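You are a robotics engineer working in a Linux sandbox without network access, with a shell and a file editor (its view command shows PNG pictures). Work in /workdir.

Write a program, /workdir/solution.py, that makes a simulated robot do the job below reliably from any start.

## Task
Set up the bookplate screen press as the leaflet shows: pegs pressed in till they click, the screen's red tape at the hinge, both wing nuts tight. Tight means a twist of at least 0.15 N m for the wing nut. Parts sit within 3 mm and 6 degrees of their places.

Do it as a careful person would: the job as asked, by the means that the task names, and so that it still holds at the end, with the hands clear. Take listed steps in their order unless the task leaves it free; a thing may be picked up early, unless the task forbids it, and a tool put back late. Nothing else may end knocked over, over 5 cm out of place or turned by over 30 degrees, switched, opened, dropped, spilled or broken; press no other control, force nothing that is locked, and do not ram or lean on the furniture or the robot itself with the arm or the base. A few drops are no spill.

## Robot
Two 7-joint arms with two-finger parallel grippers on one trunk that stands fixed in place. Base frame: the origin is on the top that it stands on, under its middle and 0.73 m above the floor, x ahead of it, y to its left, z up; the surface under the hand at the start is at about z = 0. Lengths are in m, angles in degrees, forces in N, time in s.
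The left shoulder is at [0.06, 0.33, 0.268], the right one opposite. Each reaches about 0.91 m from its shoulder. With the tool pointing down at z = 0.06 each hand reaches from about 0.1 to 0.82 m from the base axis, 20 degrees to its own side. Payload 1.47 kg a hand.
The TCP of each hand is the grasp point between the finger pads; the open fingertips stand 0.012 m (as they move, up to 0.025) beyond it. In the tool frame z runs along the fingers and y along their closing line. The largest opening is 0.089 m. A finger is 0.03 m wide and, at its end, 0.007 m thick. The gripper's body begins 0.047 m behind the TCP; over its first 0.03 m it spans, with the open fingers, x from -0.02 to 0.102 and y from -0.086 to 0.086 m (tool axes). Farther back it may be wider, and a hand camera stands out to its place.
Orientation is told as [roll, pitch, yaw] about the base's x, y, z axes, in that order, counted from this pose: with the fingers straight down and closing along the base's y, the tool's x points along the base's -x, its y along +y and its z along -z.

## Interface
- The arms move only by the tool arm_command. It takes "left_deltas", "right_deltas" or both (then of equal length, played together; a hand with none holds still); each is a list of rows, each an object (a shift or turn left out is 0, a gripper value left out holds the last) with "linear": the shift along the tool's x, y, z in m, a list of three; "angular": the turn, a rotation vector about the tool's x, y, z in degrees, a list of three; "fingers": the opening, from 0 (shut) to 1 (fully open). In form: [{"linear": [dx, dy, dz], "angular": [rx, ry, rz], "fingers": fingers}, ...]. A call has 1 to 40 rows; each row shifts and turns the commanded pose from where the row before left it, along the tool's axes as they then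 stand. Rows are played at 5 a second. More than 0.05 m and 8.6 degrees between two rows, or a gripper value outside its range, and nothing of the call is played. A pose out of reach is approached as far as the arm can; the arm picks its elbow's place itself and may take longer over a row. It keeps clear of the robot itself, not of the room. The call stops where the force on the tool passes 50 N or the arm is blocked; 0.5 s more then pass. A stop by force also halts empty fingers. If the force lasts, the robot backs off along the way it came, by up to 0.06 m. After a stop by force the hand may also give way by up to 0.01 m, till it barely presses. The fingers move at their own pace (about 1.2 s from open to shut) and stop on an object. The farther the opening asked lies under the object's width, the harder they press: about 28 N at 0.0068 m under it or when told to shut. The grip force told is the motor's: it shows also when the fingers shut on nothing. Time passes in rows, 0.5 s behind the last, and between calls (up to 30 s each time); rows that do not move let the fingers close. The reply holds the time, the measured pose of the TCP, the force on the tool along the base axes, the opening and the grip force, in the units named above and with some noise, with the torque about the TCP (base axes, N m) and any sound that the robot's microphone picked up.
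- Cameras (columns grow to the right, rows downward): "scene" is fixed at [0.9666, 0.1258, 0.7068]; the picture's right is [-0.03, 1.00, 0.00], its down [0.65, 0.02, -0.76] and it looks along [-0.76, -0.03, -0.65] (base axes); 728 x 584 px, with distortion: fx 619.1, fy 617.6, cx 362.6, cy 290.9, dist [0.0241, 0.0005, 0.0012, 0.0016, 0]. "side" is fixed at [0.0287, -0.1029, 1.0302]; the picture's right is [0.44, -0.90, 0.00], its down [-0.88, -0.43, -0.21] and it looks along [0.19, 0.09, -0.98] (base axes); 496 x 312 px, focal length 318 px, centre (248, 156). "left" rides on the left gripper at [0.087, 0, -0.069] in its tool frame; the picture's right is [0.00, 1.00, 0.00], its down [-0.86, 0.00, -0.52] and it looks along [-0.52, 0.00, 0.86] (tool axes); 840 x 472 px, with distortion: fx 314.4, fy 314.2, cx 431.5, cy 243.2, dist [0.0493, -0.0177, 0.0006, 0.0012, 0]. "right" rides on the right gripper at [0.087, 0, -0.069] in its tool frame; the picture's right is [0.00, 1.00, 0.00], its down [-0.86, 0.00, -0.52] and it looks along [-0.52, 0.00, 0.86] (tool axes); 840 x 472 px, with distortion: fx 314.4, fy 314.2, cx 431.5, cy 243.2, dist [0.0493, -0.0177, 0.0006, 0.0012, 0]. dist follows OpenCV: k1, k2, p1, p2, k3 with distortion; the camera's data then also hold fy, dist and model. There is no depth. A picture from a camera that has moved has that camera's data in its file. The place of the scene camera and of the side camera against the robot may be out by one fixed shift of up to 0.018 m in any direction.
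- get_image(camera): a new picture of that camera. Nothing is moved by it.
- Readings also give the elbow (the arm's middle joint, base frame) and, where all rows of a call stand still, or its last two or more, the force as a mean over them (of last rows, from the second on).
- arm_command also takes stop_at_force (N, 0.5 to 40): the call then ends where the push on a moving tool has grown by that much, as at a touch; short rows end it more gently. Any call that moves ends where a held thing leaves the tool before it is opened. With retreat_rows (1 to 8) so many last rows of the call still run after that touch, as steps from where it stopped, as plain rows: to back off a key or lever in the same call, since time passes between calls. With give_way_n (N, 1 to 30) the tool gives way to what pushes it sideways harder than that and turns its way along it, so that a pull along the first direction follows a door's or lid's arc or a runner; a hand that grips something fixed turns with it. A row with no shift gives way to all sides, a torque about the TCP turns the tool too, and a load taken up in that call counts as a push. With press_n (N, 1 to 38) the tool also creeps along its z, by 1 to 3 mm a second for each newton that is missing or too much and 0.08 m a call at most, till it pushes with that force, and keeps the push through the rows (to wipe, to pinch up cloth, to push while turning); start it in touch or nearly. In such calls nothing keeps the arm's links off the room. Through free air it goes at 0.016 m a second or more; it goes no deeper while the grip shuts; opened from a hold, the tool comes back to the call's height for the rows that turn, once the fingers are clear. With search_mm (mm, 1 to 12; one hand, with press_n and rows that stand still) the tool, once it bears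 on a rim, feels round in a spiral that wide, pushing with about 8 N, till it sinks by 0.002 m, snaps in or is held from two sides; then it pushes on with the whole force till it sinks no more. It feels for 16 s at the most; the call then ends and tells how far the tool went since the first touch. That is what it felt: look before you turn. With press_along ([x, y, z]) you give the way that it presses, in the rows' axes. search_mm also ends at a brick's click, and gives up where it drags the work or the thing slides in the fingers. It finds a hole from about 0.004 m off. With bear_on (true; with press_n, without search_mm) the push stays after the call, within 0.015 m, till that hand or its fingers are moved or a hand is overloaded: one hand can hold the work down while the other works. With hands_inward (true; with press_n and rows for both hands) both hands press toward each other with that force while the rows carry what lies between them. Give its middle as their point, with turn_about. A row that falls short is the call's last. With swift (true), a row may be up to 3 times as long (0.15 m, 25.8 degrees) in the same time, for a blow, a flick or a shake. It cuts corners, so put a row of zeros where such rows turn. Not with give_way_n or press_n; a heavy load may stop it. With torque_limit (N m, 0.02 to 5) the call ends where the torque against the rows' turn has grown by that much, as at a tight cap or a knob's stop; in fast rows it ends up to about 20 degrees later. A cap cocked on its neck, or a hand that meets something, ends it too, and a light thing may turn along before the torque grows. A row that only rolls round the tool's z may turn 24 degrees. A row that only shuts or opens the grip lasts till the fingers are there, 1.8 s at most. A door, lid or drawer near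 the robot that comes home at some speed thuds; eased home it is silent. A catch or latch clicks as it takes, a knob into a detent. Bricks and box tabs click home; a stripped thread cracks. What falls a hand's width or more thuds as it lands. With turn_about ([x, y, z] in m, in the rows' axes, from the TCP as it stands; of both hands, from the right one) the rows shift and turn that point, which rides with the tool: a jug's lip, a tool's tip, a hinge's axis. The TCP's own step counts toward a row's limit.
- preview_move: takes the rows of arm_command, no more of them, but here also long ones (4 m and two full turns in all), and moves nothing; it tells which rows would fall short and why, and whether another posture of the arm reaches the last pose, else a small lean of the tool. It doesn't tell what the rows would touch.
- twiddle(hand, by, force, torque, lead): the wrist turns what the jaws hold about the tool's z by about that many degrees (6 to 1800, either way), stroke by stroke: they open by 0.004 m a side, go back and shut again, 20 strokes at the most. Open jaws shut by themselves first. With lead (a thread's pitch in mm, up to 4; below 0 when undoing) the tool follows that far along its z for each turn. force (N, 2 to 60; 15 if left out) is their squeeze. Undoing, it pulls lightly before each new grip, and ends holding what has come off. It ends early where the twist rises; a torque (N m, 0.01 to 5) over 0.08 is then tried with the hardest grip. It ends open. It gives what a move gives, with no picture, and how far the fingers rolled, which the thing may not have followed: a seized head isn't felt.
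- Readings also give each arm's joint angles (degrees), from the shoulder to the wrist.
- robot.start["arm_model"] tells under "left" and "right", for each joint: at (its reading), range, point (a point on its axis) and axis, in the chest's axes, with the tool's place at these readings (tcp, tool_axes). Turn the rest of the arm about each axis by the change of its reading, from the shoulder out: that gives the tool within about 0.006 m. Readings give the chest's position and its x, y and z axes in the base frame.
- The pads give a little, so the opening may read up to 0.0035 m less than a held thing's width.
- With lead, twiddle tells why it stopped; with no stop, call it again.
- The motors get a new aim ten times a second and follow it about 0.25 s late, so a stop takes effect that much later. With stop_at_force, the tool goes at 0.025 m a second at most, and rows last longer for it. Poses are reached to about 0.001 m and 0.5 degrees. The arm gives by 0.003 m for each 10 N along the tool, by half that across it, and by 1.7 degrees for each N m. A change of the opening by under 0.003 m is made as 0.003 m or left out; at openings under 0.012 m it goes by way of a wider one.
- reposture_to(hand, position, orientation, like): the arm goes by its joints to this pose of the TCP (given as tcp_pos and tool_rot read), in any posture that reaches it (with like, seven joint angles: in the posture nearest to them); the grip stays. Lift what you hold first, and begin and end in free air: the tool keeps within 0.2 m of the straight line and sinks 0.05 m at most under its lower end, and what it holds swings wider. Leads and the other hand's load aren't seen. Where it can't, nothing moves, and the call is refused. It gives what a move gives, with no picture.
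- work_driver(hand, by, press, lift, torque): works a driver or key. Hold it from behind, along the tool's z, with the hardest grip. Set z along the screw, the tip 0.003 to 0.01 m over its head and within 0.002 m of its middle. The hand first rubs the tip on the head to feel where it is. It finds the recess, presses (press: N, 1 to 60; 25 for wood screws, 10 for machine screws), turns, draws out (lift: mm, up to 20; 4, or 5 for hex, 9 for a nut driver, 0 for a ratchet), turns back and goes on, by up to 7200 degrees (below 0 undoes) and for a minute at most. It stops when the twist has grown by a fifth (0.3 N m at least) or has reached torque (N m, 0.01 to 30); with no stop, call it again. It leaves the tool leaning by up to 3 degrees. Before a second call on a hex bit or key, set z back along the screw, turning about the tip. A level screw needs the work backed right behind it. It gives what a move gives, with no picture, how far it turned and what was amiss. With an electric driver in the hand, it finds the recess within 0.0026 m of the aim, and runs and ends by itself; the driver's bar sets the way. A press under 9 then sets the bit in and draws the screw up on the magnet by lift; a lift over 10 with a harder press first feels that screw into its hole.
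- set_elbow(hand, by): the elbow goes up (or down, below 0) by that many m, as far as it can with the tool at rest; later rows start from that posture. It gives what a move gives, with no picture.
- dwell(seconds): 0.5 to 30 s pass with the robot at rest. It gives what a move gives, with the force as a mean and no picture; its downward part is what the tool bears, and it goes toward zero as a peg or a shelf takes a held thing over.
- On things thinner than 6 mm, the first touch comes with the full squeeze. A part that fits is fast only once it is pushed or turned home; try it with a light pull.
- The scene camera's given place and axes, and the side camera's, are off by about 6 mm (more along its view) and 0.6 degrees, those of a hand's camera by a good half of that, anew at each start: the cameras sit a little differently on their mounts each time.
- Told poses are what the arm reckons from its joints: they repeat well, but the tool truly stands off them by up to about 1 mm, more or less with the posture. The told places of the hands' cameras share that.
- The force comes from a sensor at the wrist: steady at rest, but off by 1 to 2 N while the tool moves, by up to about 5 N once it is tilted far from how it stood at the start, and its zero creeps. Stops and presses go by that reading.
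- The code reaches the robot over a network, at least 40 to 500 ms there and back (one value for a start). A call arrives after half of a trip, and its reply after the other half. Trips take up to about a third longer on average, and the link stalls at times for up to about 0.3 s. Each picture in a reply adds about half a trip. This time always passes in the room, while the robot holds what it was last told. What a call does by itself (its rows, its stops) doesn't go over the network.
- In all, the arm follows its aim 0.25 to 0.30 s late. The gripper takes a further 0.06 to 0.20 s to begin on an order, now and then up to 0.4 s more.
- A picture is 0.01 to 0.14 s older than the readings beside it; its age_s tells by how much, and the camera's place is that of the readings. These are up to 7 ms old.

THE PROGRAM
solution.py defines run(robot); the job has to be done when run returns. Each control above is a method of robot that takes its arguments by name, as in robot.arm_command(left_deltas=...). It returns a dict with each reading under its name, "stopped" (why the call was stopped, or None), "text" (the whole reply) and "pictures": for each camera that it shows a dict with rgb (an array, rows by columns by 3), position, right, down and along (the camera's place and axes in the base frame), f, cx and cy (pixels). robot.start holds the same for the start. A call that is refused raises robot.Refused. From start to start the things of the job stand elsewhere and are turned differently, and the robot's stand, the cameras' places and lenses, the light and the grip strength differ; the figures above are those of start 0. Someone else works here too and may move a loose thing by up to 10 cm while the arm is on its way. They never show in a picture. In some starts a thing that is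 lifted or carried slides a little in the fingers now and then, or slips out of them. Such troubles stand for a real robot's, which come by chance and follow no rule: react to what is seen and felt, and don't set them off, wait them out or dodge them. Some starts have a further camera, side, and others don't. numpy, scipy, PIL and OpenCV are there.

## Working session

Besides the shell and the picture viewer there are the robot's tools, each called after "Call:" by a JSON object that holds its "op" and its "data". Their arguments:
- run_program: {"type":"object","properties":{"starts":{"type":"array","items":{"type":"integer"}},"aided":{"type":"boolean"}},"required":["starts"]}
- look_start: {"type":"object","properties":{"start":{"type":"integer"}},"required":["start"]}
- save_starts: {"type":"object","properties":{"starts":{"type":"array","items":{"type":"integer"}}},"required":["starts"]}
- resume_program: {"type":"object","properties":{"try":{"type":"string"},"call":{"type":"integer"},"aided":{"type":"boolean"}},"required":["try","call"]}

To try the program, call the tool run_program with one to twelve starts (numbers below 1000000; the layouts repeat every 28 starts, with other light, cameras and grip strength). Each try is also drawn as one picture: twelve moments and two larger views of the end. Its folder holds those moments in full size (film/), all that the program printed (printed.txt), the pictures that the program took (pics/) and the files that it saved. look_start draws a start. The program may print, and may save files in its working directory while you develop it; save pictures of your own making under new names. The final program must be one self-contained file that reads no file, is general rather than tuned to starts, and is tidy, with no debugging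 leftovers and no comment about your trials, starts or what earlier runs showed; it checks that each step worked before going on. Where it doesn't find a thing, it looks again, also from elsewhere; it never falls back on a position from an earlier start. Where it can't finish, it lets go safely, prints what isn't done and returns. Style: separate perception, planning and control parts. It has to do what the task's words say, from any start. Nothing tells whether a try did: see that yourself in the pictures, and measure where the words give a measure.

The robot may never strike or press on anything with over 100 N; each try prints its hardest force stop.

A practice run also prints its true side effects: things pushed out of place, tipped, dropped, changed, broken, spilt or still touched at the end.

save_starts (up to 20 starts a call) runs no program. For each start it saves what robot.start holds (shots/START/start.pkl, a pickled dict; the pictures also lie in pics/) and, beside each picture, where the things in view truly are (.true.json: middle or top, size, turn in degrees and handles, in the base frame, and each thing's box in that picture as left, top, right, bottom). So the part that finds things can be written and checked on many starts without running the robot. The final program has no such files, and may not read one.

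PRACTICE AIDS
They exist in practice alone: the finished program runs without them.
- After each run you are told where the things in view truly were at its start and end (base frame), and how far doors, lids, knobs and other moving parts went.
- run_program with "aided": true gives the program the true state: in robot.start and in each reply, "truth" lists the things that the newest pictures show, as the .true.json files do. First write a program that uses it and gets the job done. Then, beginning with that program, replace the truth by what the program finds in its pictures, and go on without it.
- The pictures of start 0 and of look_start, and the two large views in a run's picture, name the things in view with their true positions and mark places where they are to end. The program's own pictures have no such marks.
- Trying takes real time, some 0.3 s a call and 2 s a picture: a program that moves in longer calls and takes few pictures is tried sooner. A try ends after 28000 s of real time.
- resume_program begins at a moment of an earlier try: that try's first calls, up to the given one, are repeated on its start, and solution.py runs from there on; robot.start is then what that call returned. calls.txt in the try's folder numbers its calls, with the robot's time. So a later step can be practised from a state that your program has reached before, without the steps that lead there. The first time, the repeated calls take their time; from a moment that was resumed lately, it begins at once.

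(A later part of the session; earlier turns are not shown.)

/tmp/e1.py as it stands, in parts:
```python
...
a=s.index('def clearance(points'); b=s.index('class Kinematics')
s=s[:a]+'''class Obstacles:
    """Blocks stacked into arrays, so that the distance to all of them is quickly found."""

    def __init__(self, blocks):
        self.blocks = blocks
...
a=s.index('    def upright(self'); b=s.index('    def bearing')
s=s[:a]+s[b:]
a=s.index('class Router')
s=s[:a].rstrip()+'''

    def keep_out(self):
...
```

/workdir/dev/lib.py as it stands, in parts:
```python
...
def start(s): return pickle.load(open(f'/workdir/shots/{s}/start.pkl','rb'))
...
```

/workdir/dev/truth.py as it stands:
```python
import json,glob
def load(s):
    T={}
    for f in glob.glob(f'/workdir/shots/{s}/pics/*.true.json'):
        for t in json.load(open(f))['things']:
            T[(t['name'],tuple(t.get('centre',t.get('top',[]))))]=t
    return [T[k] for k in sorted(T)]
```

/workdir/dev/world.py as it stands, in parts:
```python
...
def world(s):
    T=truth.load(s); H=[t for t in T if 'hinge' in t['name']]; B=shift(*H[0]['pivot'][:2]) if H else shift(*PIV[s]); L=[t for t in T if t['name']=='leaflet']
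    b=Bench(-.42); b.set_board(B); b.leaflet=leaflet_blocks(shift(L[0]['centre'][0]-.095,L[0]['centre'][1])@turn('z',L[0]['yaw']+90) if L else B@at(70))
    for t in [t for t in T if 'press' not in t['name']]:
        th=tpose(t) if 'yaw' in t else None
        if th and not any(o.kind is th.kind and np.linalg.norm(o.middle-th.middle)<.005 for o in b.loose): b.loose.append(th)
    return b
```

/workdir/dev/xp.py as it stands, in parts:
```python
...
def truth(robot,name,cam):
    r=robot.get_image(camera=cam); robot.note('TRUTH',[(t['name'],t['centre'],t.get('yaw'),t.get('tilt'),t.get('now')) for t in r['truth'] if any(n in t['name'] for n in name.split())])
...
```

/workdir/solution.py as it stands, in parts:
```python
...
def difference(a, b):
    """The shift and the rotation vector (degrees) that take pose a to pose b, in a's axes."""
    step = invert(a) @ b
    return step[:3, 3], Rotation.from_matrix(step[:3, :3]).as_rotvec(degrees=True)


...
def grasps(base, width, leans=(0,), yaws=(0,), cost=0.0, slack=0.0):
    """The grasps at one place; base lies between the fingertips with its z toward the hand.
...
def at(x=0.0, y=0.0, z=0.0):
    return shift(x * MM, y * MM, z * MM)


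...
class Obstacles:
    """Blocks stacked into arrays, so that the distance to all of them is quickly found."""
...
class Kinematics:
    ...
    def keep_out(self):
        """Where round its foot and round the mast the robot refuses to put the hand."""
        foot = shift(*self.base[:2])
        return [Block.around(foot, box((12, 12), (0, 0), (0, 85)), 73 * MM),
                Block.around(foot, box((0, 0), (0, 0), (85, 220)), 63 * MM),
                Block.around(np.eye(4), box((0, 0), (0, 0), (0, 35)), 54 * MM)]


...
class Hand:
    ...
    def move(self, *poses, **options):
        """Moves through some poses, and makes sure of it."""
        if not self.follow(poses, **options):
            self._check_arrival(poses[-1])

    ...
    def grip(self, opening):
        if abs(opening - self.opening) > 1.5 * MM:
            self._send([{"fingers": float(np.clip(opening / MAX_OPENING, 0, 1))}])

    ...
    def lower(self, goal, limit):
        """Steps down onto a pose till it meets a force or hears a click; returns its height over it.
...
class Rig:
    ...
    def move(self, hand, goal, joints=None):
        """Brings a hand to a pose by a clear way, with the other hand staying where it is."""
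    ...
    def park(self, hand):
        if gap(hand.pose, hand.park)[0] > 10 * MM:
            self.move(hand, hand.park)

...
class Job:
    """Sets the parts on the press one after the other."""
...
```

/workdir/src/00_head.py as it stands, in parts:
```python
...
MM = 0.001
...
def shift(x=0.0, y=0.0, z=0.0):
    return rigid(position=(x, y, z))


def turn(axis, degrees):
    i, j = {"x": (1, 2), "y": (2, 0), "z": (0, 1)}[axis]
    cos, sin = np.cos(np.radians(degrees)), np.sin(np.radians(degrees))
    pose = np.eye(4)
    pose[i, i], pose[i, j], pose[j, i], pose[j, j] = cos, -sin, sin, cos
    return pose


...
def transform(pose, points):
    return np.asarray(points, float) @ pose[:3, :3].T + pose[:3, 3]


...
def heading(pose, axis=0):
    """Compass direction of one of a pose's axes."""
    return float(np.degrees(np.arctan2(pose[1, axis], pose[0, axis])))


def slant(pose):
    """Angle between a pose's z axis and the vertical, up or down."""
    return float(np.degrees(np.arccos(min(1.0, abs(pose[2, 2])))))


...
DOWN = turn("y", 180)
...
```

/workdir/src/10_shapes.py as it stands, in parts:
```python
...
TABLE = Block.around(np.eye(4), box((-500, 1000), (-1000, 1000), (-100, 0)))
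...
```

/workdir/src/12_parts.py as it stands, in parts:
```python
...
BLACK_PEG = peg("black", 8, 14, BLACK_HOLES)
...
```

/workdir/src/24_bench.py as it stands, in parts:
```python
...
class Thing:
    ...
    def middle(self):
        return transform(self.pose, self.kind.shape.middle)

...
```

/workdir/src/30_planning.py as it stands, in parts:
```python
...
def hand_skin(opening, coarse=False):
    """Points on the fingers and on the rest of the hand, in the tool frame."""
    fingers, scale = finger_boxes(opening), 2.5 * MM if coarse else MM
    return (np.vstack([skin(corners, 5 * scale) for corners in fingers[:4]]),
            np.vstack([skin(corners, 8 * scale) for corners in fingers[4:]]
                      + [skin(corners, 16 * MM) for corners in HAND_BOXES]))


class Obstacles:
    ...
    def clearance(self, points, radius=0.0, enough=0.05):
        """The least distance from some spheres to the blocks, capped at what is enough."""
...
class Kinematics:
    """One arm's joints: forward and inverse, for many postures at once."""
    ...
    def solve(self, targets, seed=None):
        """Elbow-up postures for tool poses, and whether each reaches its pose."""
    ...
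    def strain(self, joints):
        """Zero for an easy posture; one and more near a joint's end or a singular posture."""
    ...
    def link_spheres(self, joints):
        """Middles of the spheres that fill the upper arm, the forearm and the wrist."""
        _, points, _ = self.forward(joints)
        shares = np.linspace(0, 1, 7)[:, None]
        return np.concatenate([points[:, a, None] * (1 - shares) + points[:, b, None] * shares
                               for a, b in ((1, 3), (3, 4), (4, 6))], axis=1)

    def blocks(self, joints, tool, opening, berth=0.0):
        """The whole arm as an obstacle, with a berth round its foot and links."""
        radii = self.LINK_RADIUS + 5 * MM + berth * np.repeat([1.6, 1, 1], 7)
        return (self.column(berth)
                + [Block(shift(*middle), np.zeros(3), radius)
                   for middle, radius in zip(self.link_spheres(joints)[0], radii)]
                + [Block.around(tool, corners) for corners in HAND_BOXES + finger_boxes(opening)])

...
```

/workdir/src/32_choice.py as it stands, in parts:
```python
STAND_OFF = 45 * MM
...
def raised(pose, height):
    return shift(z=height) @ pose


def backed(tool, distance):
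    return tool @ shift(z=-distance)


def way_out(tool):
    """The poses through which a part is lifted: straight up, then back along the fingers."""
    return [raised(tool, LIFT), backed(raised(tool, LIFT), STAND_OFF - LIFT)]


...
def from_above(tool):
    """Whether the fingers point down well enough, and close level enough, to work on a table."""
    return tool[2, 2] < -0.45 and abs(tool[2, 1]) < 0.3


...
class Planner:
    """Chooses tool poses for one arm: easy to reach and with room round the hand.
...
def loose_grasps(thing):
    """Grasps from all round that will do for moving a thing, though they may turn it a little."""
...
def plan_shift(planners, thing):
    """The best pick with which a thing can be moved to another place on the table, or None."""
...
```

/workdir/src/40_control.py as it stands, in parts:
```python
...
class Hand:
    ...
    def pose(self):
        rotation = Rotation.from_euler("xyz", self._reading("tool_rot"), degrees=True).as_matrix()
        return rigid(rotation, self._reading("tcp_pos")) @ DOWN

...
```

```bash
cd /workdir && export OMP_NUM_THREADS=1 && cat dev/world.py && cat > /tmp/t_pert.py <<'EOF'
exec(open('/workdir/dev/world.py').read())
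rng=np.random.default_rng(0)
for s in map(int,sys.argv[1:]):
    b=world(s); st=start(s); K={h:Kinematics(st,h) for h in('left','right')}; O={'left':'right','right':'left'}
    PK={h:shift(.2,sg*.52,.26)@turn('z',sg*100)@DOWN for h,sg in(('left',1),('right',-1))}
    QP={h:K[h].solve(PK[h])[0][0] for h in K}
    PB={h:K[h].blocks(QP[h],PK[h],.089,Kinematics.BERTH) for h in K}
    pl=lambda th:[Planner(h,K[h],b.blocks(th)+b.walls+[TABLE]+PB[O[h]]) for h in K]
    for th in list(b.loose):
        if not th.kind.seats: continue
        r=min(np.linalg.norm((th.middle-K[h].base)[:2]) for h in K); rm=np.linalg.norm(th.middle[:2])
        if r>0.125 and rm>0.1: continue
        P=th.pose.copy(); out=[]
        for k in range(6):
            d=rng.normal(size=2)*1.8e-3; m=transform(P,th.kind.shape.middle)
            th.pose=shift(*d)@shift(*m)@turn('z',rng.normal()*3)@shift(*-m)@P
            p=plan_shift(pl(th),th); out.append('%.1f%s%.0f'%(p.cost,p.side[0],slant(p.tool)) if p else 'NONE')
        th.pose=P
        print(s,th.kind.name,(th.middle*1e3).round(),'r%.0f rm%.0f'%(r*1e3,rm*1e3),out,flush=True)
EOF
(python3 /tmp/t_pert.py $(seq 0 13) > /tmp/p1.txt 2>&1 &); python3 /tmp/t_pert.py $(seq 14 27) > /tmp/p2.txt 2>&1; sleep 20; cat /tmp/p1.txt /tmp/p2.txt; tail -1 /tmp/route.txt
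```

```text
exec(open('/workdir/dev/lib2.py').read())
import truth,time
KN={'yellow':YELLOW_PEG,'black':BLACK_PEG,'platen':PLATEN,'screen':SCREEN,'clamp':JAW,'spacer':SPACER,'wing':NUT,'squeegee':SQUEEGEE,'rack':RACK,'jaw rest':JAW_REST}
def tpose(t):
    K=[K for k,K in KN.items() if k in t['name']]
    if not K: return None
    K=K[0]; y=t['yaw']; tl=t['tilt']
    if K in(RACK,JAW_REST): return Thing(K,shift(*t['centre'][:2])@turn('z',y))
    if K is JAW: R=turn('z',y+90)@turn('y',-tl); rest=at(z={23:12.8,0:26}.get(tl,15))@R
    elif tl>45: rest=turn('z',y+(270 if 'peg' in K.name else 90 if tl==90 else 270))@K.rests[2 if K is NUT else 1]
    else: rest=turn('z',y+90)@K.rests[0]
    m=transform(rest,K.shape.middle); return Thing(K,shift(t['centre'][0]-m[0],t['centre'][1]-m[1])@rest)
PIV={16:(.457,.13)}
def world(s):
    T=truth.load(s); H=[t for t in T if 'hinge' in t['name']]; B=shift(*H[0]['pivot'][:2]) if H else shift(*PIV[s]); L=[t for t in T if t['name']=='leaflet']
    b=Bench(-.42); b.set_board(B); b.leaflet=leaflet_blocks(shift(L[0]['centre'][0]-.095,L[0]['centre'][1])@turn('z',L[0]['yaw']+90) if L else B@at(70))
    for t in [t for t in T if 'press' not in t['name']]:
        th=tpose(t) if 'yaw' in t else None
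        if th and not any(o.kind is th.kind and np.linalg.norm(o.middle-th.middle)<.005 for o in b.loose): b.loose.append(th)
    return b
1 black peg [ 77. -62.   8.] r269 rm99 ['1.6l30', '1.6l30', '1.6l30', '1.6l30', '1.6l30', '1.6l30']
1 jaw [128. 414.   5.] r108 rm433 ['3.1l37', '3.1l37', '3.1l37', '3.1l37', '3.1l37', '3.1l37']
2 jaw [168. 339.   5.] r108 rm378 ['2.2l37', '2.1l37', '2.1l37', '1.9l37', '2.1l37', '2.3l30']
3 black peg [60. 68.  8.] r262 rm91 ['1.9r30', '1.9r30', '1.8r30', '1.9r30', '1.7r30', '1.9r30']
7 jaw [147. 268.   5.] r107 rm306 ['2.0l37', '2.1l37', '2.2l37', '2.2l37', '2.1l37', '1.9l38']
8 squeegee [ 81. -15.  26.] r316 rm82 ['2.7l15', '2.3l15', '2.3l15', '2.3l15', '2.2l15', '2.3l15']
9 jaw [ 90. 211.   5.] r123 rm229 ['1.5l38', '1.6l38', '1.7l23', '1.8r30', '1.6l38', '1.5l38']
10 jaw [130. 422.   5.] r116 rm442 ['1.8l30', '1.8l30', '1.7l30', '1.7l30', '1.8l30', '1.8l30']
10 jaw [150. 250.   5.] r120 rm292 ['2.5l45', '2.3l37', '2.6l45', '2.7l45', '2.5l45', '2.5l37']
14 jaw [157. 285.   5.] r107 rm325 ['3.8l30', '3.8l30', '3.8l30', '3.8l30', '3.9l30', '3.8l30']
19 black peg [98.  0.  8.] r332 rm98 ['2.5l15', '2.4l15', '2.5l15', '2.5l15', '2.6l15', '2.5l15']
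22 jaw [138. 238.   5.] r121 rm275 ['1.6l38', '1.5l38', '1.6l38', '1.5l38', '1.6l38', '1.6l38']
23 black peg [ 132. -403.    8.] r103 rm424 ['NONE', '2.3r37', '2.9r37', '2.9r37', '2.8r37', 'NONE']
27 black peg [ 81. -41.   8.] r290 rm91 ['1.6l30', '1.8l30', '1.8l30', '1.8l30', '1.8l30', '1.6l30']
27 jaw [ -2. 418.   5.] r108 rm418 ['3.2l37', '3.2l37', '3.5l37', '3.2l37', '3.2l37', '3.2l37']
27 jaw [123. 230.   5.] r118 rm261 ['3.2l45', '2.9l45', '2.6l38', '2.7l38', '3.2l45', '3.2r30']
26 S:jaw2.7 n33 segs2.1 hops3.4 max5 cpu1/16s
```

```bash
cd /workdir && cat src/30_planning.py | sed -n 1,150p; cat src/12_parts.py
```

```text
# ======================================================================================
# Planning
# ======================================================================================

def skin(corners, spacing):
    """Points spread over the surface of the box around some corners."""
    ticks = [np.linspace(a, b, int(np.ceil((b - a) / spacing)) + 1)
             for a, b in zip(corners.min(0), corners.max(0))]
    grid = np.stack(np.meshgrid(*ticks, indexing="ij"), -1)
    inner = np.zeros(grid.shape[:3], bool)
    inner[1:-1, 1:-1, 1:-1] = True
    return grid[~inner]


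@lru_cache(maxsize=None)
def hand_skin(opening, coarse=False):
    """Points on the fingers and on the rest of the hand, in the tool frame."""
    fingers, scale = finger_boxes(opening), 2.5 * MM if coarse else MM
    return (np.vstack([skin(corners, 5 * scale) for corners in fingers[:4]]),
            np.vstack([skin(corners, 8 * scale) for corners in fingers[4:]]
                      + [skin(corners, 16 * MM) for corners in HAND_BOXES]))


class Obstacles:
    """Blocks stacked into arrays, so that the distance to all of them is quickly found."""

    def __init__(self, blocks):
        self.blocks = blocks
        self.poses, self.halves, self.radii = (np.array([getattr(block, name) for block in blocks])
                                               for name in ("pose", "half", "radius"))

    def _distances(self, points, chosen):
        local = (points - self.poses[chosen, None, :3, 3]) @ self.poses[chosen, :3, :3]
        excess = np.abs(local) - self.halves[chosen, None]
        outside = np.linalg.norm(np.maximum(excess, 0), axis=2)
        return (outside + np.minimum(excess.max(2), 0)).min(1) - self.radii[chosen]

    def clearance(self, points, radius=0.0, enough=0.05):
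        """The least distance from some spheres to the blocks, capped at what is enough."""
        points = points.reshape(-1, 3)
        middle = (points.min(0) + points.max(0)) / 2
        spread = np.linalg.norm(points - middle, axis=1).max() + radius + enough
        near = self._distances(middle, slice(None)) < spread
        return float((self._distances(points, near) - radius).min(initial=enough))


class Kinematics:
    """One arm's joints: forward and inverse, for many postures at once."""
    LINK_RADIUS = 55 * MM
    BERTH = 35 * MM     # how far the robot keeps one arm from the other

    def __init__(self, start, side):
        model = start["arm_model"][side]
        chest = rigid(np.array(start["chest axes"]).T, start["chest position"])
        self.zero = np.array(model["at"], float)
        self.low, self.high = np.array(model["range"], float).T
        self.points = transform(chest, model["point"])
        self.axes = np.array(model["axis"]) @ chest[:3, :3].T
        self.axes /= np.linalg.norm(self.axes, axis=1, keepdims=True)
        axes = Rotation.from_matrix(np.array(model["tool_axes"]).T).as_matrix()
        self.tool = chest @ rigid(axes, model["tcp"])
        self.base = self.points[0]
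        self.sense = np.sign(self.axes[0, 2])

    def forward(self, joints):
        """Tool poses, and each joint's point and axis, for rows of joint angles."""
        angles = np.radians(np.atleast_2d(joints) - self.zero)
        chain = np.tile(np.eye(4), (len(angles), 1, 1))
        points, axes = np.empty((2, len(angles), 7, 3))
        for k, (point, axis) in enumerate(zip(self.points, self.axes)):
            points[:, k] = chain[:, :3, :3] @ point + chain[:, :3, 3]
            axes[:, k] = chain[:, :3, :3] @ axis
            cross, angle = np.cross(np.eye(3), axis), angles[:, k, None, None]
            link = np.tile(np.eye(4), (len(angles), 1, 1))
            link[:, :3, :3] += np.sin(angle) * cross + (1 - np.cos(angle)) * (cross @ cross)
            link[:, :3, 3] = point - link[:, :3, :3] @ point
            chain = chain @ link
        return chain @ self.tool, points, axes

    def solve(self, targets, seed=None):
        """Elbow-up postures for tool poses, and whether each reaches its pose."""
        targets = np.reshape(targets, (-1, 4, 4))
        joints = self._guess(targets) if seed is None else np.broadcast_to(seed, (len(targets), 7))
        free = np.array([1, 1, 0.1, 1, 1, 1, 1])
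        for _ in range(30):
            tools, points, axes = self.forward(joints)
            spin = targets[:, :3, :3] @ tools[:, :3, :3].transpose(0, 2, 1)
            error = np.c_[targets[:, :3, 3] - tools[:, :3, 3],
                          0.3 * Rotation.from_matrix(spin).as_rotvec()]
            reached = np.linalg.norm(error, axis=1) < 0.5 * MM
            if reached.all():
                break
            levers = np.cross(axes, tools[:, None, :3, 3] - points)
            slopes = np.concatenate([levers, 0.3 * axes], axis=2) * free[:, None]
            normal = slopes.transpose(0, 2, 1) @ slopes + 1e-4 * np.eye(6)
            step = np.degrees(slopes @ np.linalg.solve(normal, error[..., None]))[..., 0] * free
            step /= np.maximum(1, np.abs(step).max(1, keepdims=True) / 20)
            joints = joints + step
            if seed is None:
                joints[:, 6] = (joints[:, 6] + 180) % 360 - 180
            joints[:, :6] = np.clip(joints[:, :6], self.low[:6], self.high[:6])
        return joints, reached

    def bearing(self, points):
        """The angle of the first joint that faces each point."""
        away = points - self.base
        return self.sense * np.degrees(np.arctan2(away[..., 1], away[..., 0]))

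    def _guess(self, targets):
        joints = np.tile([0.0, -10, 0, 135, 0, 55, 0], (len(targets), 1))
        joints[:, 0] = self.bearing(targets[:, :3, 3] - 0.22 * targets[:, :3, 2])
        tools, _, axes = self.forward(joints)
        spin = tools[:, :3, :3].transpose(0, 2, 1) @ targets[:, :3, :3]
        twist = np.arctan2(spin[:, 1, 0] - spin[:, 0, 1], spin[:, 0, 0] + spin[:, 1, 1])
        joints[:, 6] = np.degrees(twist) * np.sign((axes[:, 6] * tools[:, :3, 2]).sum(1))
        return joints

    def strain(self, joints):
        """Zero for an easy posture; one and more near a joint's end or a singular posture."""
        joints = np.atleast_2d(joints)
        easy = np.array([(-120, 120), (-60, 55), (-40, 40), (60, 160), (-70, 70), (30, 110),
                         (-140, 140)])
        hard = np.array([(-170, 170), (-100, 90), (-100, 100), (20, 177), (-130, 130), (10, 160),
                         (-168, 168)])
        share = (joints[..., None] - easy) / (hard - easy)
        return (np.maximum(share, 0) ** 2).max((1, 2))

    def link_spheres(self, joints):
        """Middles of the spheres that fill the upper arm, the forearm and the wrist."""
        _, points, _ = self.forward(joints)
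        shares = np.linspace(0, 1, 7)[:, None]
        return np.concatenate([points[:, a, None] * (1 - shares) + points[:, b, None] * shares
                               for a, b in ((1, 3), (3, 4), (4, 6))], axis=1)

    def blocks(self, joints, tool, opening, berth=0.0):
        """The whole arm as an obstacle, with a berth round its foot and links."""
        radii = self.LINK_RADIUS + 5 * MM + berth * np.repeat([1.6, 1, 1], 7)
        return (self.column(berth)
                + [Block(shift(*middle), np.zeros(3), radius)
                   for middle, radius in zip(self.link_spheres(joints)[0], radii)]
                + [Block.around(tool, corners) for corners in HAND_BOXES + finger_boxes(opening)])

    def column(self, berth=0.0):
        """The fixed foot of the arm."""
        foot = shift(*self.base[:2])
        return [Block.around(foot, box((0, 0), (0, 0), (0, 170)), 48 * MM + berth),
                Block.around(foot, box((0, 0), (0, 0), (220, 280)), 68 * MM + 1.6 * berth),
                Block.around(foot, box((0, 0), (0, 0), (-80, -50)), 78 * MM),
                Block.around(foot, box((-100, -40), (-30, 30), (0, 70)))]


# ---- The loose things

@dataclass(eq=False)
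class Grasp:
    """A way to hold a part: the frame between the fingertips in the part's frame.

    The slack is what a part that lies askew between the fingers adds to its width.
    """
    tips: np.ndarray
    width: float
    cost: float = 0.0
    slack: float = 0.0

    @property
    def tool(self):
        return self.tips @ shift(z=-finger_reach(self.width))


def grasps(base, width, leans=(0,), yaws=(0,), cost=0.0, slack=0.0):
    """The grasps at one place; base lies between the fingertips with its z toward the hand.

    A leaning pad keeps its lower corner level with the base and close to it.
    """
    found = []
    for yaw, lean in itertools.product(yaws, leans):
        corner = min(PAD_HALF_WIDTH, 2.5 * MM / np.tan(np.radians(abs(lean) + 1e-6)))
        tips = (base @ turn("z", yaw) @ shift(x=np.sign(lean) * corner) @ turn("y", lean)
                @ shift(x=-np.sign(lean) * PAD_HALF_WIDTH) @ DOWN)
        found.append(Grasp(tips, width * MM, cost + abs(lean) / 50, slack * MM))
    return found


@dataclass(eq=False)
class Kind:
    """A kind of loose thing.

    paint:    the colour by which it is looked for
    rests:    its poses at rest over the table's origin
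    period:   the least turn about its z that leaves it looking the same
    spreads:  how far it may lie off a guess at such a pose, along (mm) and about (degrees) each axis
    clarity:  the least match of its outline that is believed
    seats:    its places on the press, in the board's frame
    rims:     heights above a seat at which it catches if it is off to one side, the top one first
    play:     the height above a seat at which a light push leaves it
    puts:     grasps with which it can be set into a seat
    takes:    further grasps, which call for the other hand to take it over
    """
    name: str
    shape: Shape
    paint: str
    rests: list
    period: float = 360
    spreads: tuple = (5, 5, 0.5, 0.5, 0.5, 8)
    clarity: float = 0.5
    seats: list = ()
    rims: tuple = ()
    play: float = 0.0
    puts: list = ()
    takes: list = ()

    @property
    def twins(self):
        """The turns that leave it looking the same."""
        return [turn("z", yaw) for yaw in np.arange(0, 360, self.period)]


def at(x=0.0, y=0.0, z=0.0):
    return shift(x * MM, y * MM, z * MM)


ROUND = 15
LEANS = (0, -15, 15, -30, 30)
BOTH_WAYS = (0, 180)
ON_ITS_SIDE = turn("x", 90)
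UPSIDE_DOWN = turn("x", 180)
FROM_THE_SIDE = invert(ON_ITS_SIDE)


def bevelled(radius, height):
    return turned((radius - 0.7, 0), (radius, 0.7), (radius, height - 0.7), (radius - 0.7, height))


def peg(paint, radius, height, holes):
    """A peg's frame lies on its axis under its head."""
    shape = Shape(1.5, (paint, bevelled(radius, height)),
                  ("steel", drum(2.5, (-9.6, 0), sides=12)))
    shank = FROM_THE_SIDE @ turn("z", 90) @ at(x=17, z=-5)
    return Kind(f"{paint} peg", shape, paint, period=ROUND,
                rests=[at(z=14), at(z=radius) @ ON_ITS_SIDE, at(z=height) @ UPSIDE_DOWN],
                seats=[shift(*hole) for hole in holes], rims=(10 * MM,), play=4 * MM,
                puts=grasps(at(z=5), 2 * radius, LEANS),
                takes=grasps(shank, 6, yaws=BOTH_WAYS) + grasps(at(z=-2) @ UPSIDE_DOWN, 6))


def wing(side):
    contour = [(5, 0.6), (9.4, 1.8), (18, 10.4), (18.1, 18.5), (12, 19.4), (5, 11.6)]
    return np.array([(side * x, y, z) for x, z in contour for y in (-1.5, 1.5)]) * MM


YELLOW_PEG = peg("yellow", 7, 13, YELLOW_HOLES)
BLACK_PEG = peg("black", 8, 14, BLACK_HOLES)
PEGS = YELLOW_PEG, BLACK_PEG
PLATEN = Kind(
    "platen", Shape(3, ("teal", box((-29, 29), (-46, 46), (0.3, 11.7))),
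                    (None, spot(3.35, 11.7, (0, 36))), (None, spot(3.35, 11.7, (0, -36)))),
    "teal", [at()], period=180, seats=[at(-122, 0, 20)], rims=(13 * MM, 6 * MM),
    puts=grasps(at(z=3), 58, LEANS, [90]))
SCREEN = Kind(
    "screen", Shape(5, ("pine", box((55, 75), (-85, 85), (0.3, 19.7))),
                    ("pine", box((-75, -55), (-85, 85), (0.3, 19.7))),
                    ("pine", box((-55, 55), (65, 85), (0.3, 19.7))),
                    ("pine", box((-55, 55), (-85, -65), (0.3, 19.7))),
                    ("blue", box((-55, 55), (-65, 65), (0, 0.5))),
                    ("red", box((55, 72.8), (-22, 22), (19.7, 20)))),
    "blue", [at()], seats=[at(-122.6, 0, 34)], rims=(9 * MM,),
    puts=[grasp for bar in (at(0, 75, 4), at(0, -75, 4), at(-65, 0, 4) @ turn("z", 90))
          for grasp in grasps(bar, 20, LEANS, BOTH_WAYS)])
JAW = Kind(
    "jaw", Shape(2, ("red", box((-31.8, 21.8), (-11.9, 11.9), (0.2, 7.8))),
                 ("red", box((14.2, 21.8), (-11.9, 11.9), (-19.8, 0.2))), (None, spot(3.5, 7.8))),
    "red", [at(z=12.8) @ turn("y", -23), at(z=26), at(z=12) @ ON_ITS_SIDE,
            at(z=12) @ FROM_THE_SIDE, at(z=8) @ UPSIDE_DOWN],
    spreads=(5, 5, 2, 4, 4, 8), seats=[shift(*stud) @ at(z=54) for stud in STUDS],
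    rims=(30 * MM, 7 * MM), puts=grasps(at(z=2), 24, LEANS, BOTH_WAYS))
SPACER = Kind(
    "spacer", Shape(1.5, ("white", drum(8.1, (0.75, 8.25))), (None, spot(3.25, 8.25))),
    "white", [at(), at(z=8) @ ON_ITS_SIDE], period=ROUND, clarity=0.62,
    seats=[shift(*stud) @ at(z=62) for stud in STUDS], rims=(22 * MM,),
    puts=grasps(at(z=2), 16, LEANS))
NUT = Kind(
    "wing nut", Shape(1.5, ("steel", drum(6.8, (0.2, 10.8))), ("steel", wing(1)),
                      ("steel", wing(-1)), (None, spot(3.2, 10.8))),
    "steel", [at(), at(z=19.5) @ UPSIDE_DOWN,
              *(at(z=7) @ ON_ITS_SIDE @ turn("z", roll) for roll in (0, -18, 18))],
    period=180, clarity=0.4,
    seats=[shift(*stud) @ at(z=71) for stud in STUDS], rims=(13 * MM,), play=6.7 * MM,
    puts=grasps(at(z=2), 14, LEANS) + grasps(at(z=2), 14, yaws=(-14, 14), cost=0.3),
    takes=grasps(FROM_THE_SIDE @ turn("z", 90) @ at(x=-8, z=-6.7), 36, yaws=BOTH_WAYS))
NUT_GRIP, = grasps(at(z=3), 14)
WING_ROOM = 46 * MM
THREAD_LEAD = 1.2 * MM
SQUEEGEE = Kind(
    "squeegee", Shape(3, ("beech", np.vstack([box((-44.8, 44.8), (-8, 8), (22, 49.5)),
                                              box((-42, 42), (-5.2, 5.2), [52])])),
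                      ("orange", box((-44.8, 44.8), (-2.9, 2.9), (0, 22)))),
    "orange", [at(), at(z=8) @ ON_ITS_SIDE], period=180, spreads=(5, 5, 1.5, 3, 3, 8), clarity=0.45,
    seats=[shift(*SLOT)], rims=(12 * MM,),
    puts=[grasp for x in (0, -12, 12, -25, 25)
          for grasp in grasps(at(x, 0, 36), 16, LEANS, cost=abs(x) / 60)],
    takes=[grasp for x in (-32, 32)
           for grasp in grasps(FROM_THE_SIDE @ at(x, -26, -5.5), 52, yaws=BOTH_WAYS)])
RACK = Kind("peg rack", Shape(5, ("pine", box((-90, 48), (-57, 29), (0, 14))),
                              ("pine", box((52, 90), (-54, 58), (0, 5))),
                              ("pine", box((61, 83), (-50, 54), (5, 21)))),
            "pine", [at()], clarity=0.55)
JAW_REST = Kind("jaw rest", Shape(5, ("pine", box((-62, 62), (-30, 30), (0, 6))),
                                  ("pine", box((-62, 62), (-30, -10), (6, 26)))),
                "pine", [at()], clarity=0.6)


@dataclass(eq=False)
class Load:
    """A thing in a hand: its pose in the tool frame and the opening at which it is held.

    The rest is a pose in which it can be let go of.
    """
    kind: Kind
    pose: np.ndarray
    width: float
    rest: np.ndarray = None


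STEPS = [YELLOW_PEG, BLACK_PEG, PLATEN, SCREEN, JAW, SPACER, NUT, SQUEEGEE]
```

```bash
cd /workdir && export OMP_NUM_THREADS=1 && python3 - <<'EOF'
import sys; sys.path.insert(0,'dev')
import truth
for t in truth.load(23): print(t['name'],t['centre'],t.get('yaw'),t.get('tilt'))
EOF
sed -n 95,227p src/00_head.py
```

```text
black rest peg [0.132, -0.403, 0.008] -35.0 90
black rest peg [0.272, -0.311, 0.016] -88.0 0
bookplate screen [0.402, 0.153, 0.01] -99.0 0
hinge bar [0.427, -0.07, 0.034] None None
peg rack [0.312, -0.356, 0.011] -88.0 0
red clamp jaw [0.17, -0.009, 0.005] -174.0 23
screen press board [0.356, -0.08, 0.02] -90.0 0
small squeegee [0.432, -0.221, 0.026] -89.0 0
teal platen [0.426, 0.314, 0.006] 32.0 0
white spacer [0.17, -0.208, 0.005] -133.0 0
white spacer [0.186, -0.306, 0.005] -11.0 0
wing nut [0.43, -0.265, 0.007] -64.0 90
wing nut [0.498, -0.36, 0.01] -63.0 0
yellow register peg [0.317, -0.288, 0.016] -88.0 0
yellow register peg [0.319, -0.332, 0.016] -88.0 0
yellow register peg [0.32, -0.376, 0.016] -88.0 0

def drum(radius, z, centre=(0, 0), sides=24):
    """Corners of an upright cylinder; all in millimetres."""
    angles = np.linspace(0, 2 * np.pi, sides, endpoint=False)
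    ring = np.c_[np.cos(angles), np.sin(angles)] * radius + centre
    return np.array([(x, y, height) for height in z for x, y in ring]) * MM


def turned(*profile):
    """Corners of a convex body of revolution from pairs of radius and height in millimetres."""
    return np.vstack([drum(radius, [height]) for radius, height in profile])


def spot(radius, z, centre=(0, 0)):
    """Corners of an almost flat disc that stands for the mouth of a hole; in millimetres."""
    return np.vstack([drum(radius, [z], centre), np.array([*centre, z + 0.05]) * MM])


UP = np.array([0.0, 0, 1])
DOWN = turn("y", 180)


@dataclass(eq=False)
class Block:
    """An obstacle: a box with rounded edges, given by its middle's pose and its half sizes."""
    pose: np.ndarray
    half: np.ndarray
    radius: float = 0.0

    @classmethod
    def around(cls, pose, corners, radius=0.0):
        low, high = corners.min(0), corners.max(0)
        return cls(pose @ shift(*(low + high) / 2), (high - low) / 2, radius)

    def _local(self, points):
        return (points - self.pose[:3, 3]) @ self.pose[:3, :3]

    @property
    def corners(self):
        if not self.radius:
            return transform(self.pose, box(*[(-1, 1)] * 3) / MM * self.half)
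        signs = np.array([row for row in itertools.product((-1, 0, 1), repeat=3) if any(row)])
        bulge = signs / np.linalg.norm(signs, axis=1, keepdims=True) * self.radius
        return transform(self.pose, signs * self.half + bulge)

    def distance(self, points):
        excess = np.abs(self._local(points)) - self.half
        outside = np.linalg.norm(np.maximum(excess, 0), axis=-1)
        return outside + np.minimum(excess.max(-1), 0) - self.radius

    def _crossings(self, points, rays):
        """How far along the rays from some points the block is entered and left."""
        points, rays = self._local(points), rays @ self.pose[:3, :3] + 1e-12
        half = self.half + 0.8 * self.radius
        near, far = (-half - points) / rays, (half - points) / rays
        return np.minimum(near, far).max(1), np.maximum(near, far).min(1)

    def hides(self, points, eye):
        """Which points this block hides from an eye."""
        enters, leaves = self._crossings(points, eye - points)
        return np.maximum(enters, 0.01) < np.minimum(leaves, 1)

    def top(self, points):
        """The height of its top over each of some points, or zero."""
        enters, leaves = self._crossings(points * (1, 1, 0), UP)
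        return np.where(enters < leaves, leaves, 0)


class Shape:
    """A body made of painted convex solids, with sample points on its edges and faces."""

    def __init__(self, spacing, *solids):
        self.solids = [corners for _, corners in solids]
        self.corners = np.vstack(self.solids)
        self.middle = (self.corners.min(0) + self.corners.max(0)) / 2
        self.radius = np.linalg.norm(self.corners - self.middle, axis=1).max()
        hulls = [ConvexHull(corners) for corners in self.solids]
        planes = [np.unique(hull.equations.round(6), axis=0) for hull in hulls]
        self.planes = np.vstack(planes)
        self.groups = np.cumsum([0] + [len(group) for group in planes[:-1]])
        edges = np.array([row for hull in hulls for row in self._edges(hull, spacing * MM)])
        self.points, self.tangents, self.sides = edges[:, 0], edges[:, 1], edges[:, 2:]
        on_level_face = np.abs(self.sides[..., 2]).max(1) > 0.99
        self.creased = (edges[:, 2] * edges[:, 3]).sum(1) < np.where(on_level_face, 0.8, 0.5)
        self.dabs = {}
        for (paint, _), hull in zip(solids, hulls):
            if paint:
                self.dabs[paint] = np.vstack([self.dabs.get(paint, np.zeros((0, 3))),
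                                              self._dabs(hull, 2 * spacing * MM)])

    @staticmethod
    def _edges(hull, spacing):
        for face, neighbours in enumerate(hull.neighbors):
            for opposite, other in enumerate(neighbours):
                sides = hull.equations[[face, other], :3]
                if other > face and sides[0] @ sides[1] < 0.995:
                    a, b = hull.points[np.delete(hull.simplices[face], opposite)]
                    length = np.linalg.norm(b - a)
                    count = max(1, round(length / spacing))
                    for share in (np.arange(count) + 0.5) / count:
                        yield a + share * (b - a), (b - a) / length, *sides

    @staticmethod
    def _dabs(hull, spacing):
        triangles = hull.points[hull.simplices]
        spans = triangles[:, 1:] - triangles[:, :1]
        areas = np.linalg.norm(np.cross(spans[:, 0], spans[:, 1]), axis=1)
        random, count = np.random.default_rng(0), int(hull.area / spacing ** 2) + 1
        faces = random.choice(len(areas), count, p=areas / areas.sum())
        points = np.einsum("ni,nij->nj", random.dirichlet((1, 1, 1), count), triangles[faces])
        return points + 0.1 * MM * hull.equations[faces, :3]

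    def blocks(self, pose):
        return [Block.around(pose, corners) for corners in self.solids
                if np.ptp(corners[:, 2]) > 0.4 * MM]

    def hides(self, points, eye):
        """Which points this body hides from an eye; both are given in its own frame."""
        here = points @ self.planes[:, :3].T + self.planes[:, 3]
        there = self.planes[:, :3] @ eye + self.planes[:, 3]
        crossing = here / np.where(here == there, 1e-9, here - there)
        enters = np.where(here > 0, np.where(there > 0, 2, crossing), 0)
        leaves = np.where((here <= 0) & (there > 0), crossing, 1)
        return (np.maximum.reduceat(enters, self.groups, axis=1)
                < np.minimum.reduceat(leaves, self.groups, axis=1)).any(1)

    def outline(self, eye):
        """The indices of the edge points that show from an eye."""
        facing = np.einsum("nij,nj->ni", self.sides, eye - self.points) > 0
        drawn = np.flatnonzero(np.where(facing.all(1), self.creased, facing.any(1)))
        lifted = (self.points[drawn] + 0.1 * MM * self.sides[drawn].sum(1)
                  + 0.002 * (eye - self.points[drawn]))
        return drawn[~self.hides(lifted, eye)]
```

```bash
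cd /workdir && sed -n 150,254p src/30_planning.py; sed -n 1,45p src/10_shapes.py
```

```text
                Block.around(foot, box((-100, -40), (-30, 30), (0, 70)))]

    def keep_out(self):
        """Where round its foot and round the mast the robot refuses to put the hand."""
        foot = shift(*self.base[:2])
        return [Block.around(foot, box((12, 12), (0, 0), (0, 85)), 73 * MM),
                Block.around(foot, box((0, 0), (0, 0), (85, 220)), 63 * MM),
                Block.around(foot, box((-100, -40), (-30, 30), (0, 70)), 22 * MM),
                Block.around(np.eye(4), box((0, 0), (0, 0), (0, 35)), 54 * MM)]


class Router:
    """Finds a clear way between two postures, high enough to pass over unseen things.

    A way is a list of postures between which all joints turn evenly.
    """
    MARGIN, CRUISE = 15 * MM, 75 * MM
    WEIGHTS = np.array([1, 1, 1, 0.8, 0.5, 0.5, 0.3])

    def __init__(self, kinematics, blocks, points, start, goal):
        self.kinematics, self.points, self.ends = kinematics, points, np.array([start, goal])
        self.for_links = Obstacles(blocks)
        self.for_hand = Obstacles(blocks + kinematics.column() + kinematics.keep_out())
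        self.end_tools = kinematics.forward(self.ends)[0]
        self.end_rooms = np.array([*map(self._room, self.end_tools,
                                        kinematics.link_spheres(self.ends))])
        self.margin, self.most_strain = self.MARGIN, max(1.0, *kinematics.strain(self.ends))

    @classmethod
    def swing(cls, a, b):
        """How far apart two postures are; the joints near the hand count for less."""
        return (np.abs(b - a) * cls.WEIGHTS).max(-1)

    def _room(self, tool, spheres):
        return min(self.for_hand.clearance(transform(tool, self.points), enough=self.MARGIN),
                   self.for_links.clearance(spheres, Kinematics.LINK_RADIUS, self.MARGIN))

    def _lowest(self, tools):
        return (tools[:, 2, :3] @ self.points.T).min(1) + tools[:, 2, 3]

    def _clear(self, a, b):
        """Whether a stretch is clear; near an end of the way it may be as tight and low as that."""
        postures = np.linspace(b, a, int(self.swing(a, b) / 2) + 1, endpoint=False)
        tools = self.kinematics.forward(postures)[0]
        from_ends = tools[:, None, :3, 3] - self.end_tools[:, :3, 3]
        climb = self._lowest(self.end_tools) - 13 * MM + np.linalg.norm(from_ends[..., :2], axis=2)
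        if ((self._lowest(tools) < np.minimum(self.CRUISE, climb.min(1))).any()
                or self.kinematics.strain(postures).max() > self.most_strain + 0.01):
            return False
        needed = self.end_rooms - 2 * MM + 0.05 * np.linalg.norm(from_ends, axis=2)
        needed = np.minimum(self.margin, needed.min(1))
        spheres = self.kinematics.link_spheres(postures)
        return all(self._room(tools[k], spheres[k]) >= needed[k]
                   for k in sorted(range(len(tools)), key=lambda k: k % 5))

    def route(self):
        """The way, or None."""
        for ways, self.margin in itertools.product((self._over_the_top, self._by_trees),
                                                   (self.MARGIN, 0.6 * self.MARGIN)):
            for way in ways():
                if all(map(self._clear, way, way[1:])):
                    return self._shortened(way)
        return None

    def _over_the_top(self):
        yield list(self.ends)
        for height in (0.13, 0.17, 0.22, 0.28):
            tools = self.end_tools.copy()
            tools[:, 2, 3] = np.maximum(tools[:, 2, 3], height)
            tops, reached = self.kinematics.solve(tools, self.ends)
            yield [self.ends[0], *tops[reached], self.ends[1]]

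    def _by_trees(self):
        """Grows a tree of clear stretches from each end; yields a way where the two meet."""
        def closest(tree, posture):
            return tree[self.swing(np.array([way[-1] for way in tree]), posture).argmin()]

        random, trees = np.random.default_rng(0), [[[end]] for end in self.ends]
        for side in (0, 1) * 1000:
            target = (np.average(self.ends, axis=0, weights=random.random(2))
                      + random.normal(size=7) * (30, 25, 10, 25, 25, 25, 40))
            way = closest(trees[side], target)
            share = min(1, random.uniform(2, 20) / self.swing(way[-1], target))
            step = way[-1] + share * (target - way[-1])
            if self._clear(way[-1], step):
                trees[side].append([*way, step])
                other = closest(trees[1 - side], step)
                if self._clear(step, other[-1]):
                    yield [*way, step, *other[::-1]][::1 - 2 * side]

    def _shortened(self, way):
        """A way without the stops that can be left out."""
        if len(way) < 3:
            return way
        skip = next((k for k in range(len(way) - 1, 1, -1) if self._clear(way[0], way[k])), 1)
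        return [way[0], *self._shortened(way[skip:])]


def sight_pose(target, distance, yaw, lean):
    """The tool pose that shows a point in the free part of the picture.

    The line of sight has the given compass direction and leans that far from the vertical.
    """
    return (shift(*target) @ turn("z", yaw) @ turn("y", -lean) @ shift(z=distance)
            @ turn("y", 20) @ DOWN @ shift(*-CAMERA_SEAT))


# ======================================================================================
# Dimensions
# ======================================================================================

# ---- The robot

MAX_OPENING = 89 * MM
PAD_HALF_WIDTH = 15.5 * MM
CAMERA_SEAT = np.array([87, 0, -69]) * MM
HAND_BOXES = [box((-24, 24), (-53, 53), (-65, -42)),
              box((-37, 37), (-55, 55), (-150, -65)),
              box((72, 103), (-18, 18), (-112, -61)),
              box((37, 72), (-18, 18), (-130, -85)),
              box((-55, -37), (-16, 16), (-122, -82))]
MAST = [Block.around(np.eye(4), box((-2, 2), (-2, 2), (-50, 0)), 47 * MM),
        Block.around(np.eye(4), box((-100, 70), (-25, 25), (88, 108))),
        Block.around(np.eye(4), box((-32, 32), (-32, 32), (30, 90))),
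        Block.around(shift(z=0.1) @ turn("y", -12), box((-18, 18), (-16, 16), (0, 900)))]
TABLE = Block.around(np.eye(4), box((-500, 1000), (-1000, 1000), (-100, 0)))


def finger_reach(opening):
    """How far the fingertips stand beyond the TCP; they swing on 55 mm links."""
    return 25.4 * MM - 55 * MM + np.sqrt((55 * MM) ** 2 - (opening / 2 - 9 * MM) ** 2)


def finger_boxes(opening):
    """Pad, backing and knuckle of both fingers in the tool frame."""
    side, tip = opening / 2 / MM, finger_reach(opening) / MM
    return [box(x, sign * (side + np.array(y)), tip + np.array(z))
            for x, y, z in (((-15.5, 15.5), (0, 7), (-42, 0)),
                            ((-9, 9), (7, 13), (-50, -8)),
                            ((-15, 15), (0, 19), (-70, -42)),
                            ((-12, 12), (19, 50 - side / 5), (-88, -56)))
            for sign in (1, -1)]


# ---- The press board. Its frame lies on the table under the middle of the hinge; x points from
# the pegs to the hinge.

BOARD_TOP = 20 * MM
YELLOW_HOLES = np.array([(-85, 25, 20), (-85, -25, 20), (-122, 54, 20)]) * MM
BLACK_HOLES = np.array([(-187, 68, 20), (-187, -68, 20)]) * MM
```

```bash
cd /workdir && export OMP_NUM_THREADS=1 && cat > /tmp/t_23.py <<'EOF'
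exec(open('/workdir/dev/world.py').read())
s=23
b=world(s); st=start(s); K={h:Kinematics(st,h) for h in('left','right')}; O={'left':'right','right':'left'}
PK={h:shift(.2,sg*.52,.26)@turn('z',sg*100)@DOWN for h,sg in(('left',1),('right',-1))}
QP={h:K[h].solve(PK[h])[0][0] for h in K}
PB={h:K[h].blocks(QP[h],PK[h],.089,Kinematics.BERTH) for h in K}
pl=lambda th:[Planner(h,K[h],b.blocks(th)+b.walls+[TABLE]+PB[O[h]]) for h in K]
th=[t for t in b.loose if t.kind is BLACK_PEG and t.middle[0]<.2][0]
print(th.middle*1e3, th.pose[:3,2])
for P in pl(th):
  for g in loose_grasps(th):
    tool=th.pose@g.tool
    if not from_above(tool): continue
    way=[backed(tool, STAND_OFF * share) for share in (0, 0.4, 1)] + way_out(tool)
    q,r=P.kinematics.solve(way[0]); q2,r2=P.kinematics.solve(way[-1],q)
    op=round(g.width+g.slack+4*MM,3); F,B=hand_skin(op)
    fc=min(P.for_hand.clearance(transform(raised(p,.005),F)) for p in way); bc=min(P.for_hand.clearance(transform(p,B)) for p in way)
    lc=P.for_links.clearance(P.kinematics.link_spheres(np.vstack([q,q2])),.055)
    sn=max(P.kinematics.strain(q)[0],P.kinematics.strain(q2)[0])
    if r[0] and r2[0] and sn<1.3 and fc>-3e-3 and bc>-2e-3 and lc>-.01: print(P.side,'slant%.0f hd%.0f zdir%.0f'%(slant(tool),heading(tool),np.degrees(np.arctan2(tool[1,2],tool[0,2]))),'cost%.1f slack%.0f'%(g.cost,g.slack*1e3),'strain%.2f f%.1f b%.1f l%.0f'%(sn,fc*1e3,bc*1e3,lc*1e3),q[0].round())
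EOF
python3 /tmp/t_23.py
```

```text
[ 132. -403.    8.] [-0.8  0.6  0. ]
right slant37 hd-65 zdir115 cost1.3 slack9 strain0.31 f-2.6 b18.8 l50 [-56. -11.  -0. 170.   6.  58.   4.]
right slant45 hd-65 zdir115 cost1.5 slack9 strain0.02 f-0.6 b1.7 l50 [-57.  -1.  -0. 163.   6.  63.   3.]
right slant30 hd-50 zdir130 cost0.9 slack5 strain0.79 f0.0 b21.3 l50 [-48. -20.  -0. 175.   1.  55.   1.]
right slant37 hd-50 zdir130 cost1.1 slack5 strain0.27 f1.1 b18.8 l50 [-48. -10.  -0. 169.   1.  58.   1.]
right slant45 hd-50 zdir130 cost1.2 slack5 strain0.01 f3.1 b1.7 l50 [-48.  -0.  -0. 162.   1.  63.   1.]
right slant37 hd-35 zdir145 cost0.7 slack-0 strain0.28 f-2.8 b18.8 l50 [-40. -10.   0. 169.  -3.  58.  -2.]
right slant45 hd-35 zdir145 cost0.9 slack-0 strain0.01 f-0.8 b1.7 l50 [-39.  -0.   0. 162.  -3.  63.  -1.]
right slant30 hd-35 zdir145 cost0.7 slack-0 strain0.73 f-0.1 b20.9 l50 [-40. -19.   0. 174.  -3.  55.  -3.]
right slant37 hd-35 zdir145 cost0.9 slack-0 strain0.24 f1.0 b18.8 l50 [-40. -10.   0. 168.  -3.  58.  -2.]
right slant45 hd-35 zdir145 cost1.0 slack-0 strain0.01 f3.0 b1.7 l50 [-39.   0.   0. 161.  -3.  63.  -1.]
```

```bash
cd /workdir && export OMP_NUM_THREADS=1 && cat > /tmp/probe.py <<'EOF'
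np.set_printoptions(precision=1,suppress=True,linewidth=200)
def run(robot):
    job=Job(robot); rig=job.rig
    for hand in sorted(rig.hands.values(), key=lambda hand: hand.sign * hand.pose[1, 3]): rig.park(hand)
    hand=rig.hands['right']; base=hand.kinematics.base; ko=Obstacles(hand.kinematics.keep_out()); first=True
    for bearing in (-80,-60,-45,-30,0,30,45,60):
      for lean in (30,37,45):
        def tool_at(r,z=2.5):
            g,=grasps(shift(*base[:2])@turn('z',bearing)@at(r,0,z),16,[lean],[0])
            return g.tool
        t=tool_at(150,50)
        if (t[:3,2]@(t[:3,3]-base*(1,1,0))*1)>0 and 0: print('wrong lean')
        try: rig.move(hand,t)
        except Exception as e: print(bearing,lean,e); continue
        out=[]
        for op in (20*MM,30*MM):
            hand.grip(op); lo,hi=70,130
            for _ in range(7):
                m=(lo+hi)/2; l,a=difference(hand.aim,tool_at(m))
                r=robot.preview_move(right_deltas=[dict(linear=l.tolist(),angular=a.tolist())])
                if first: print(m,r['text'][:300])
                bad='short' in r['text'] and 'no row' not in r['text'].lower() and 'none' not in r['text'].lower()[:60]
                lo,hi=(m,hi) if bad else (lo,m)
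            first=False
            out.append('r%.1f model%.1f'%(hi,ko.clearance(transform(tool_at(hi),hand_skin(round(op,3))[0]))*1e3))
        print(bearing,lean,out)
EOF
cat $(ls src/*.py | grep -v 90_run) /tmp/probe.py > solution.py; grep -rh "preview" runs/0*/trace.txt 2>/dev/null | cut -c1-200 | awk '{$1="";print}' | cut -c1-80 | sort | uniq -c | sort -rn | head -5; grep -rn "preview_move" dev/*.py old/*.py /tmp/*.py 2>/dev/null | cut -c1-260 | head
```

```text
      5  preview every row is in reach
dev/rec.py:14:            elif name!='preview_move':
/tmp/probe.py:20:                r=robot.preview_move(right_deltas=[dict(linear=l.tolist(),angular=a.tolist())])
/tmp/tail.py:18:            try: r=robot.preview_move(left_deltas=rows)
```

```bash
cd /workdir && sed -i "s/bad='short' in.*/bad='every row is in reach' not in r['text']/" /tmp/probe.py && cat $(ls src/*.py | grep -v 90_run) /tmp/probe.py > solution.py && python3 -m py_compile solution.py
```

```text
(no output)
```

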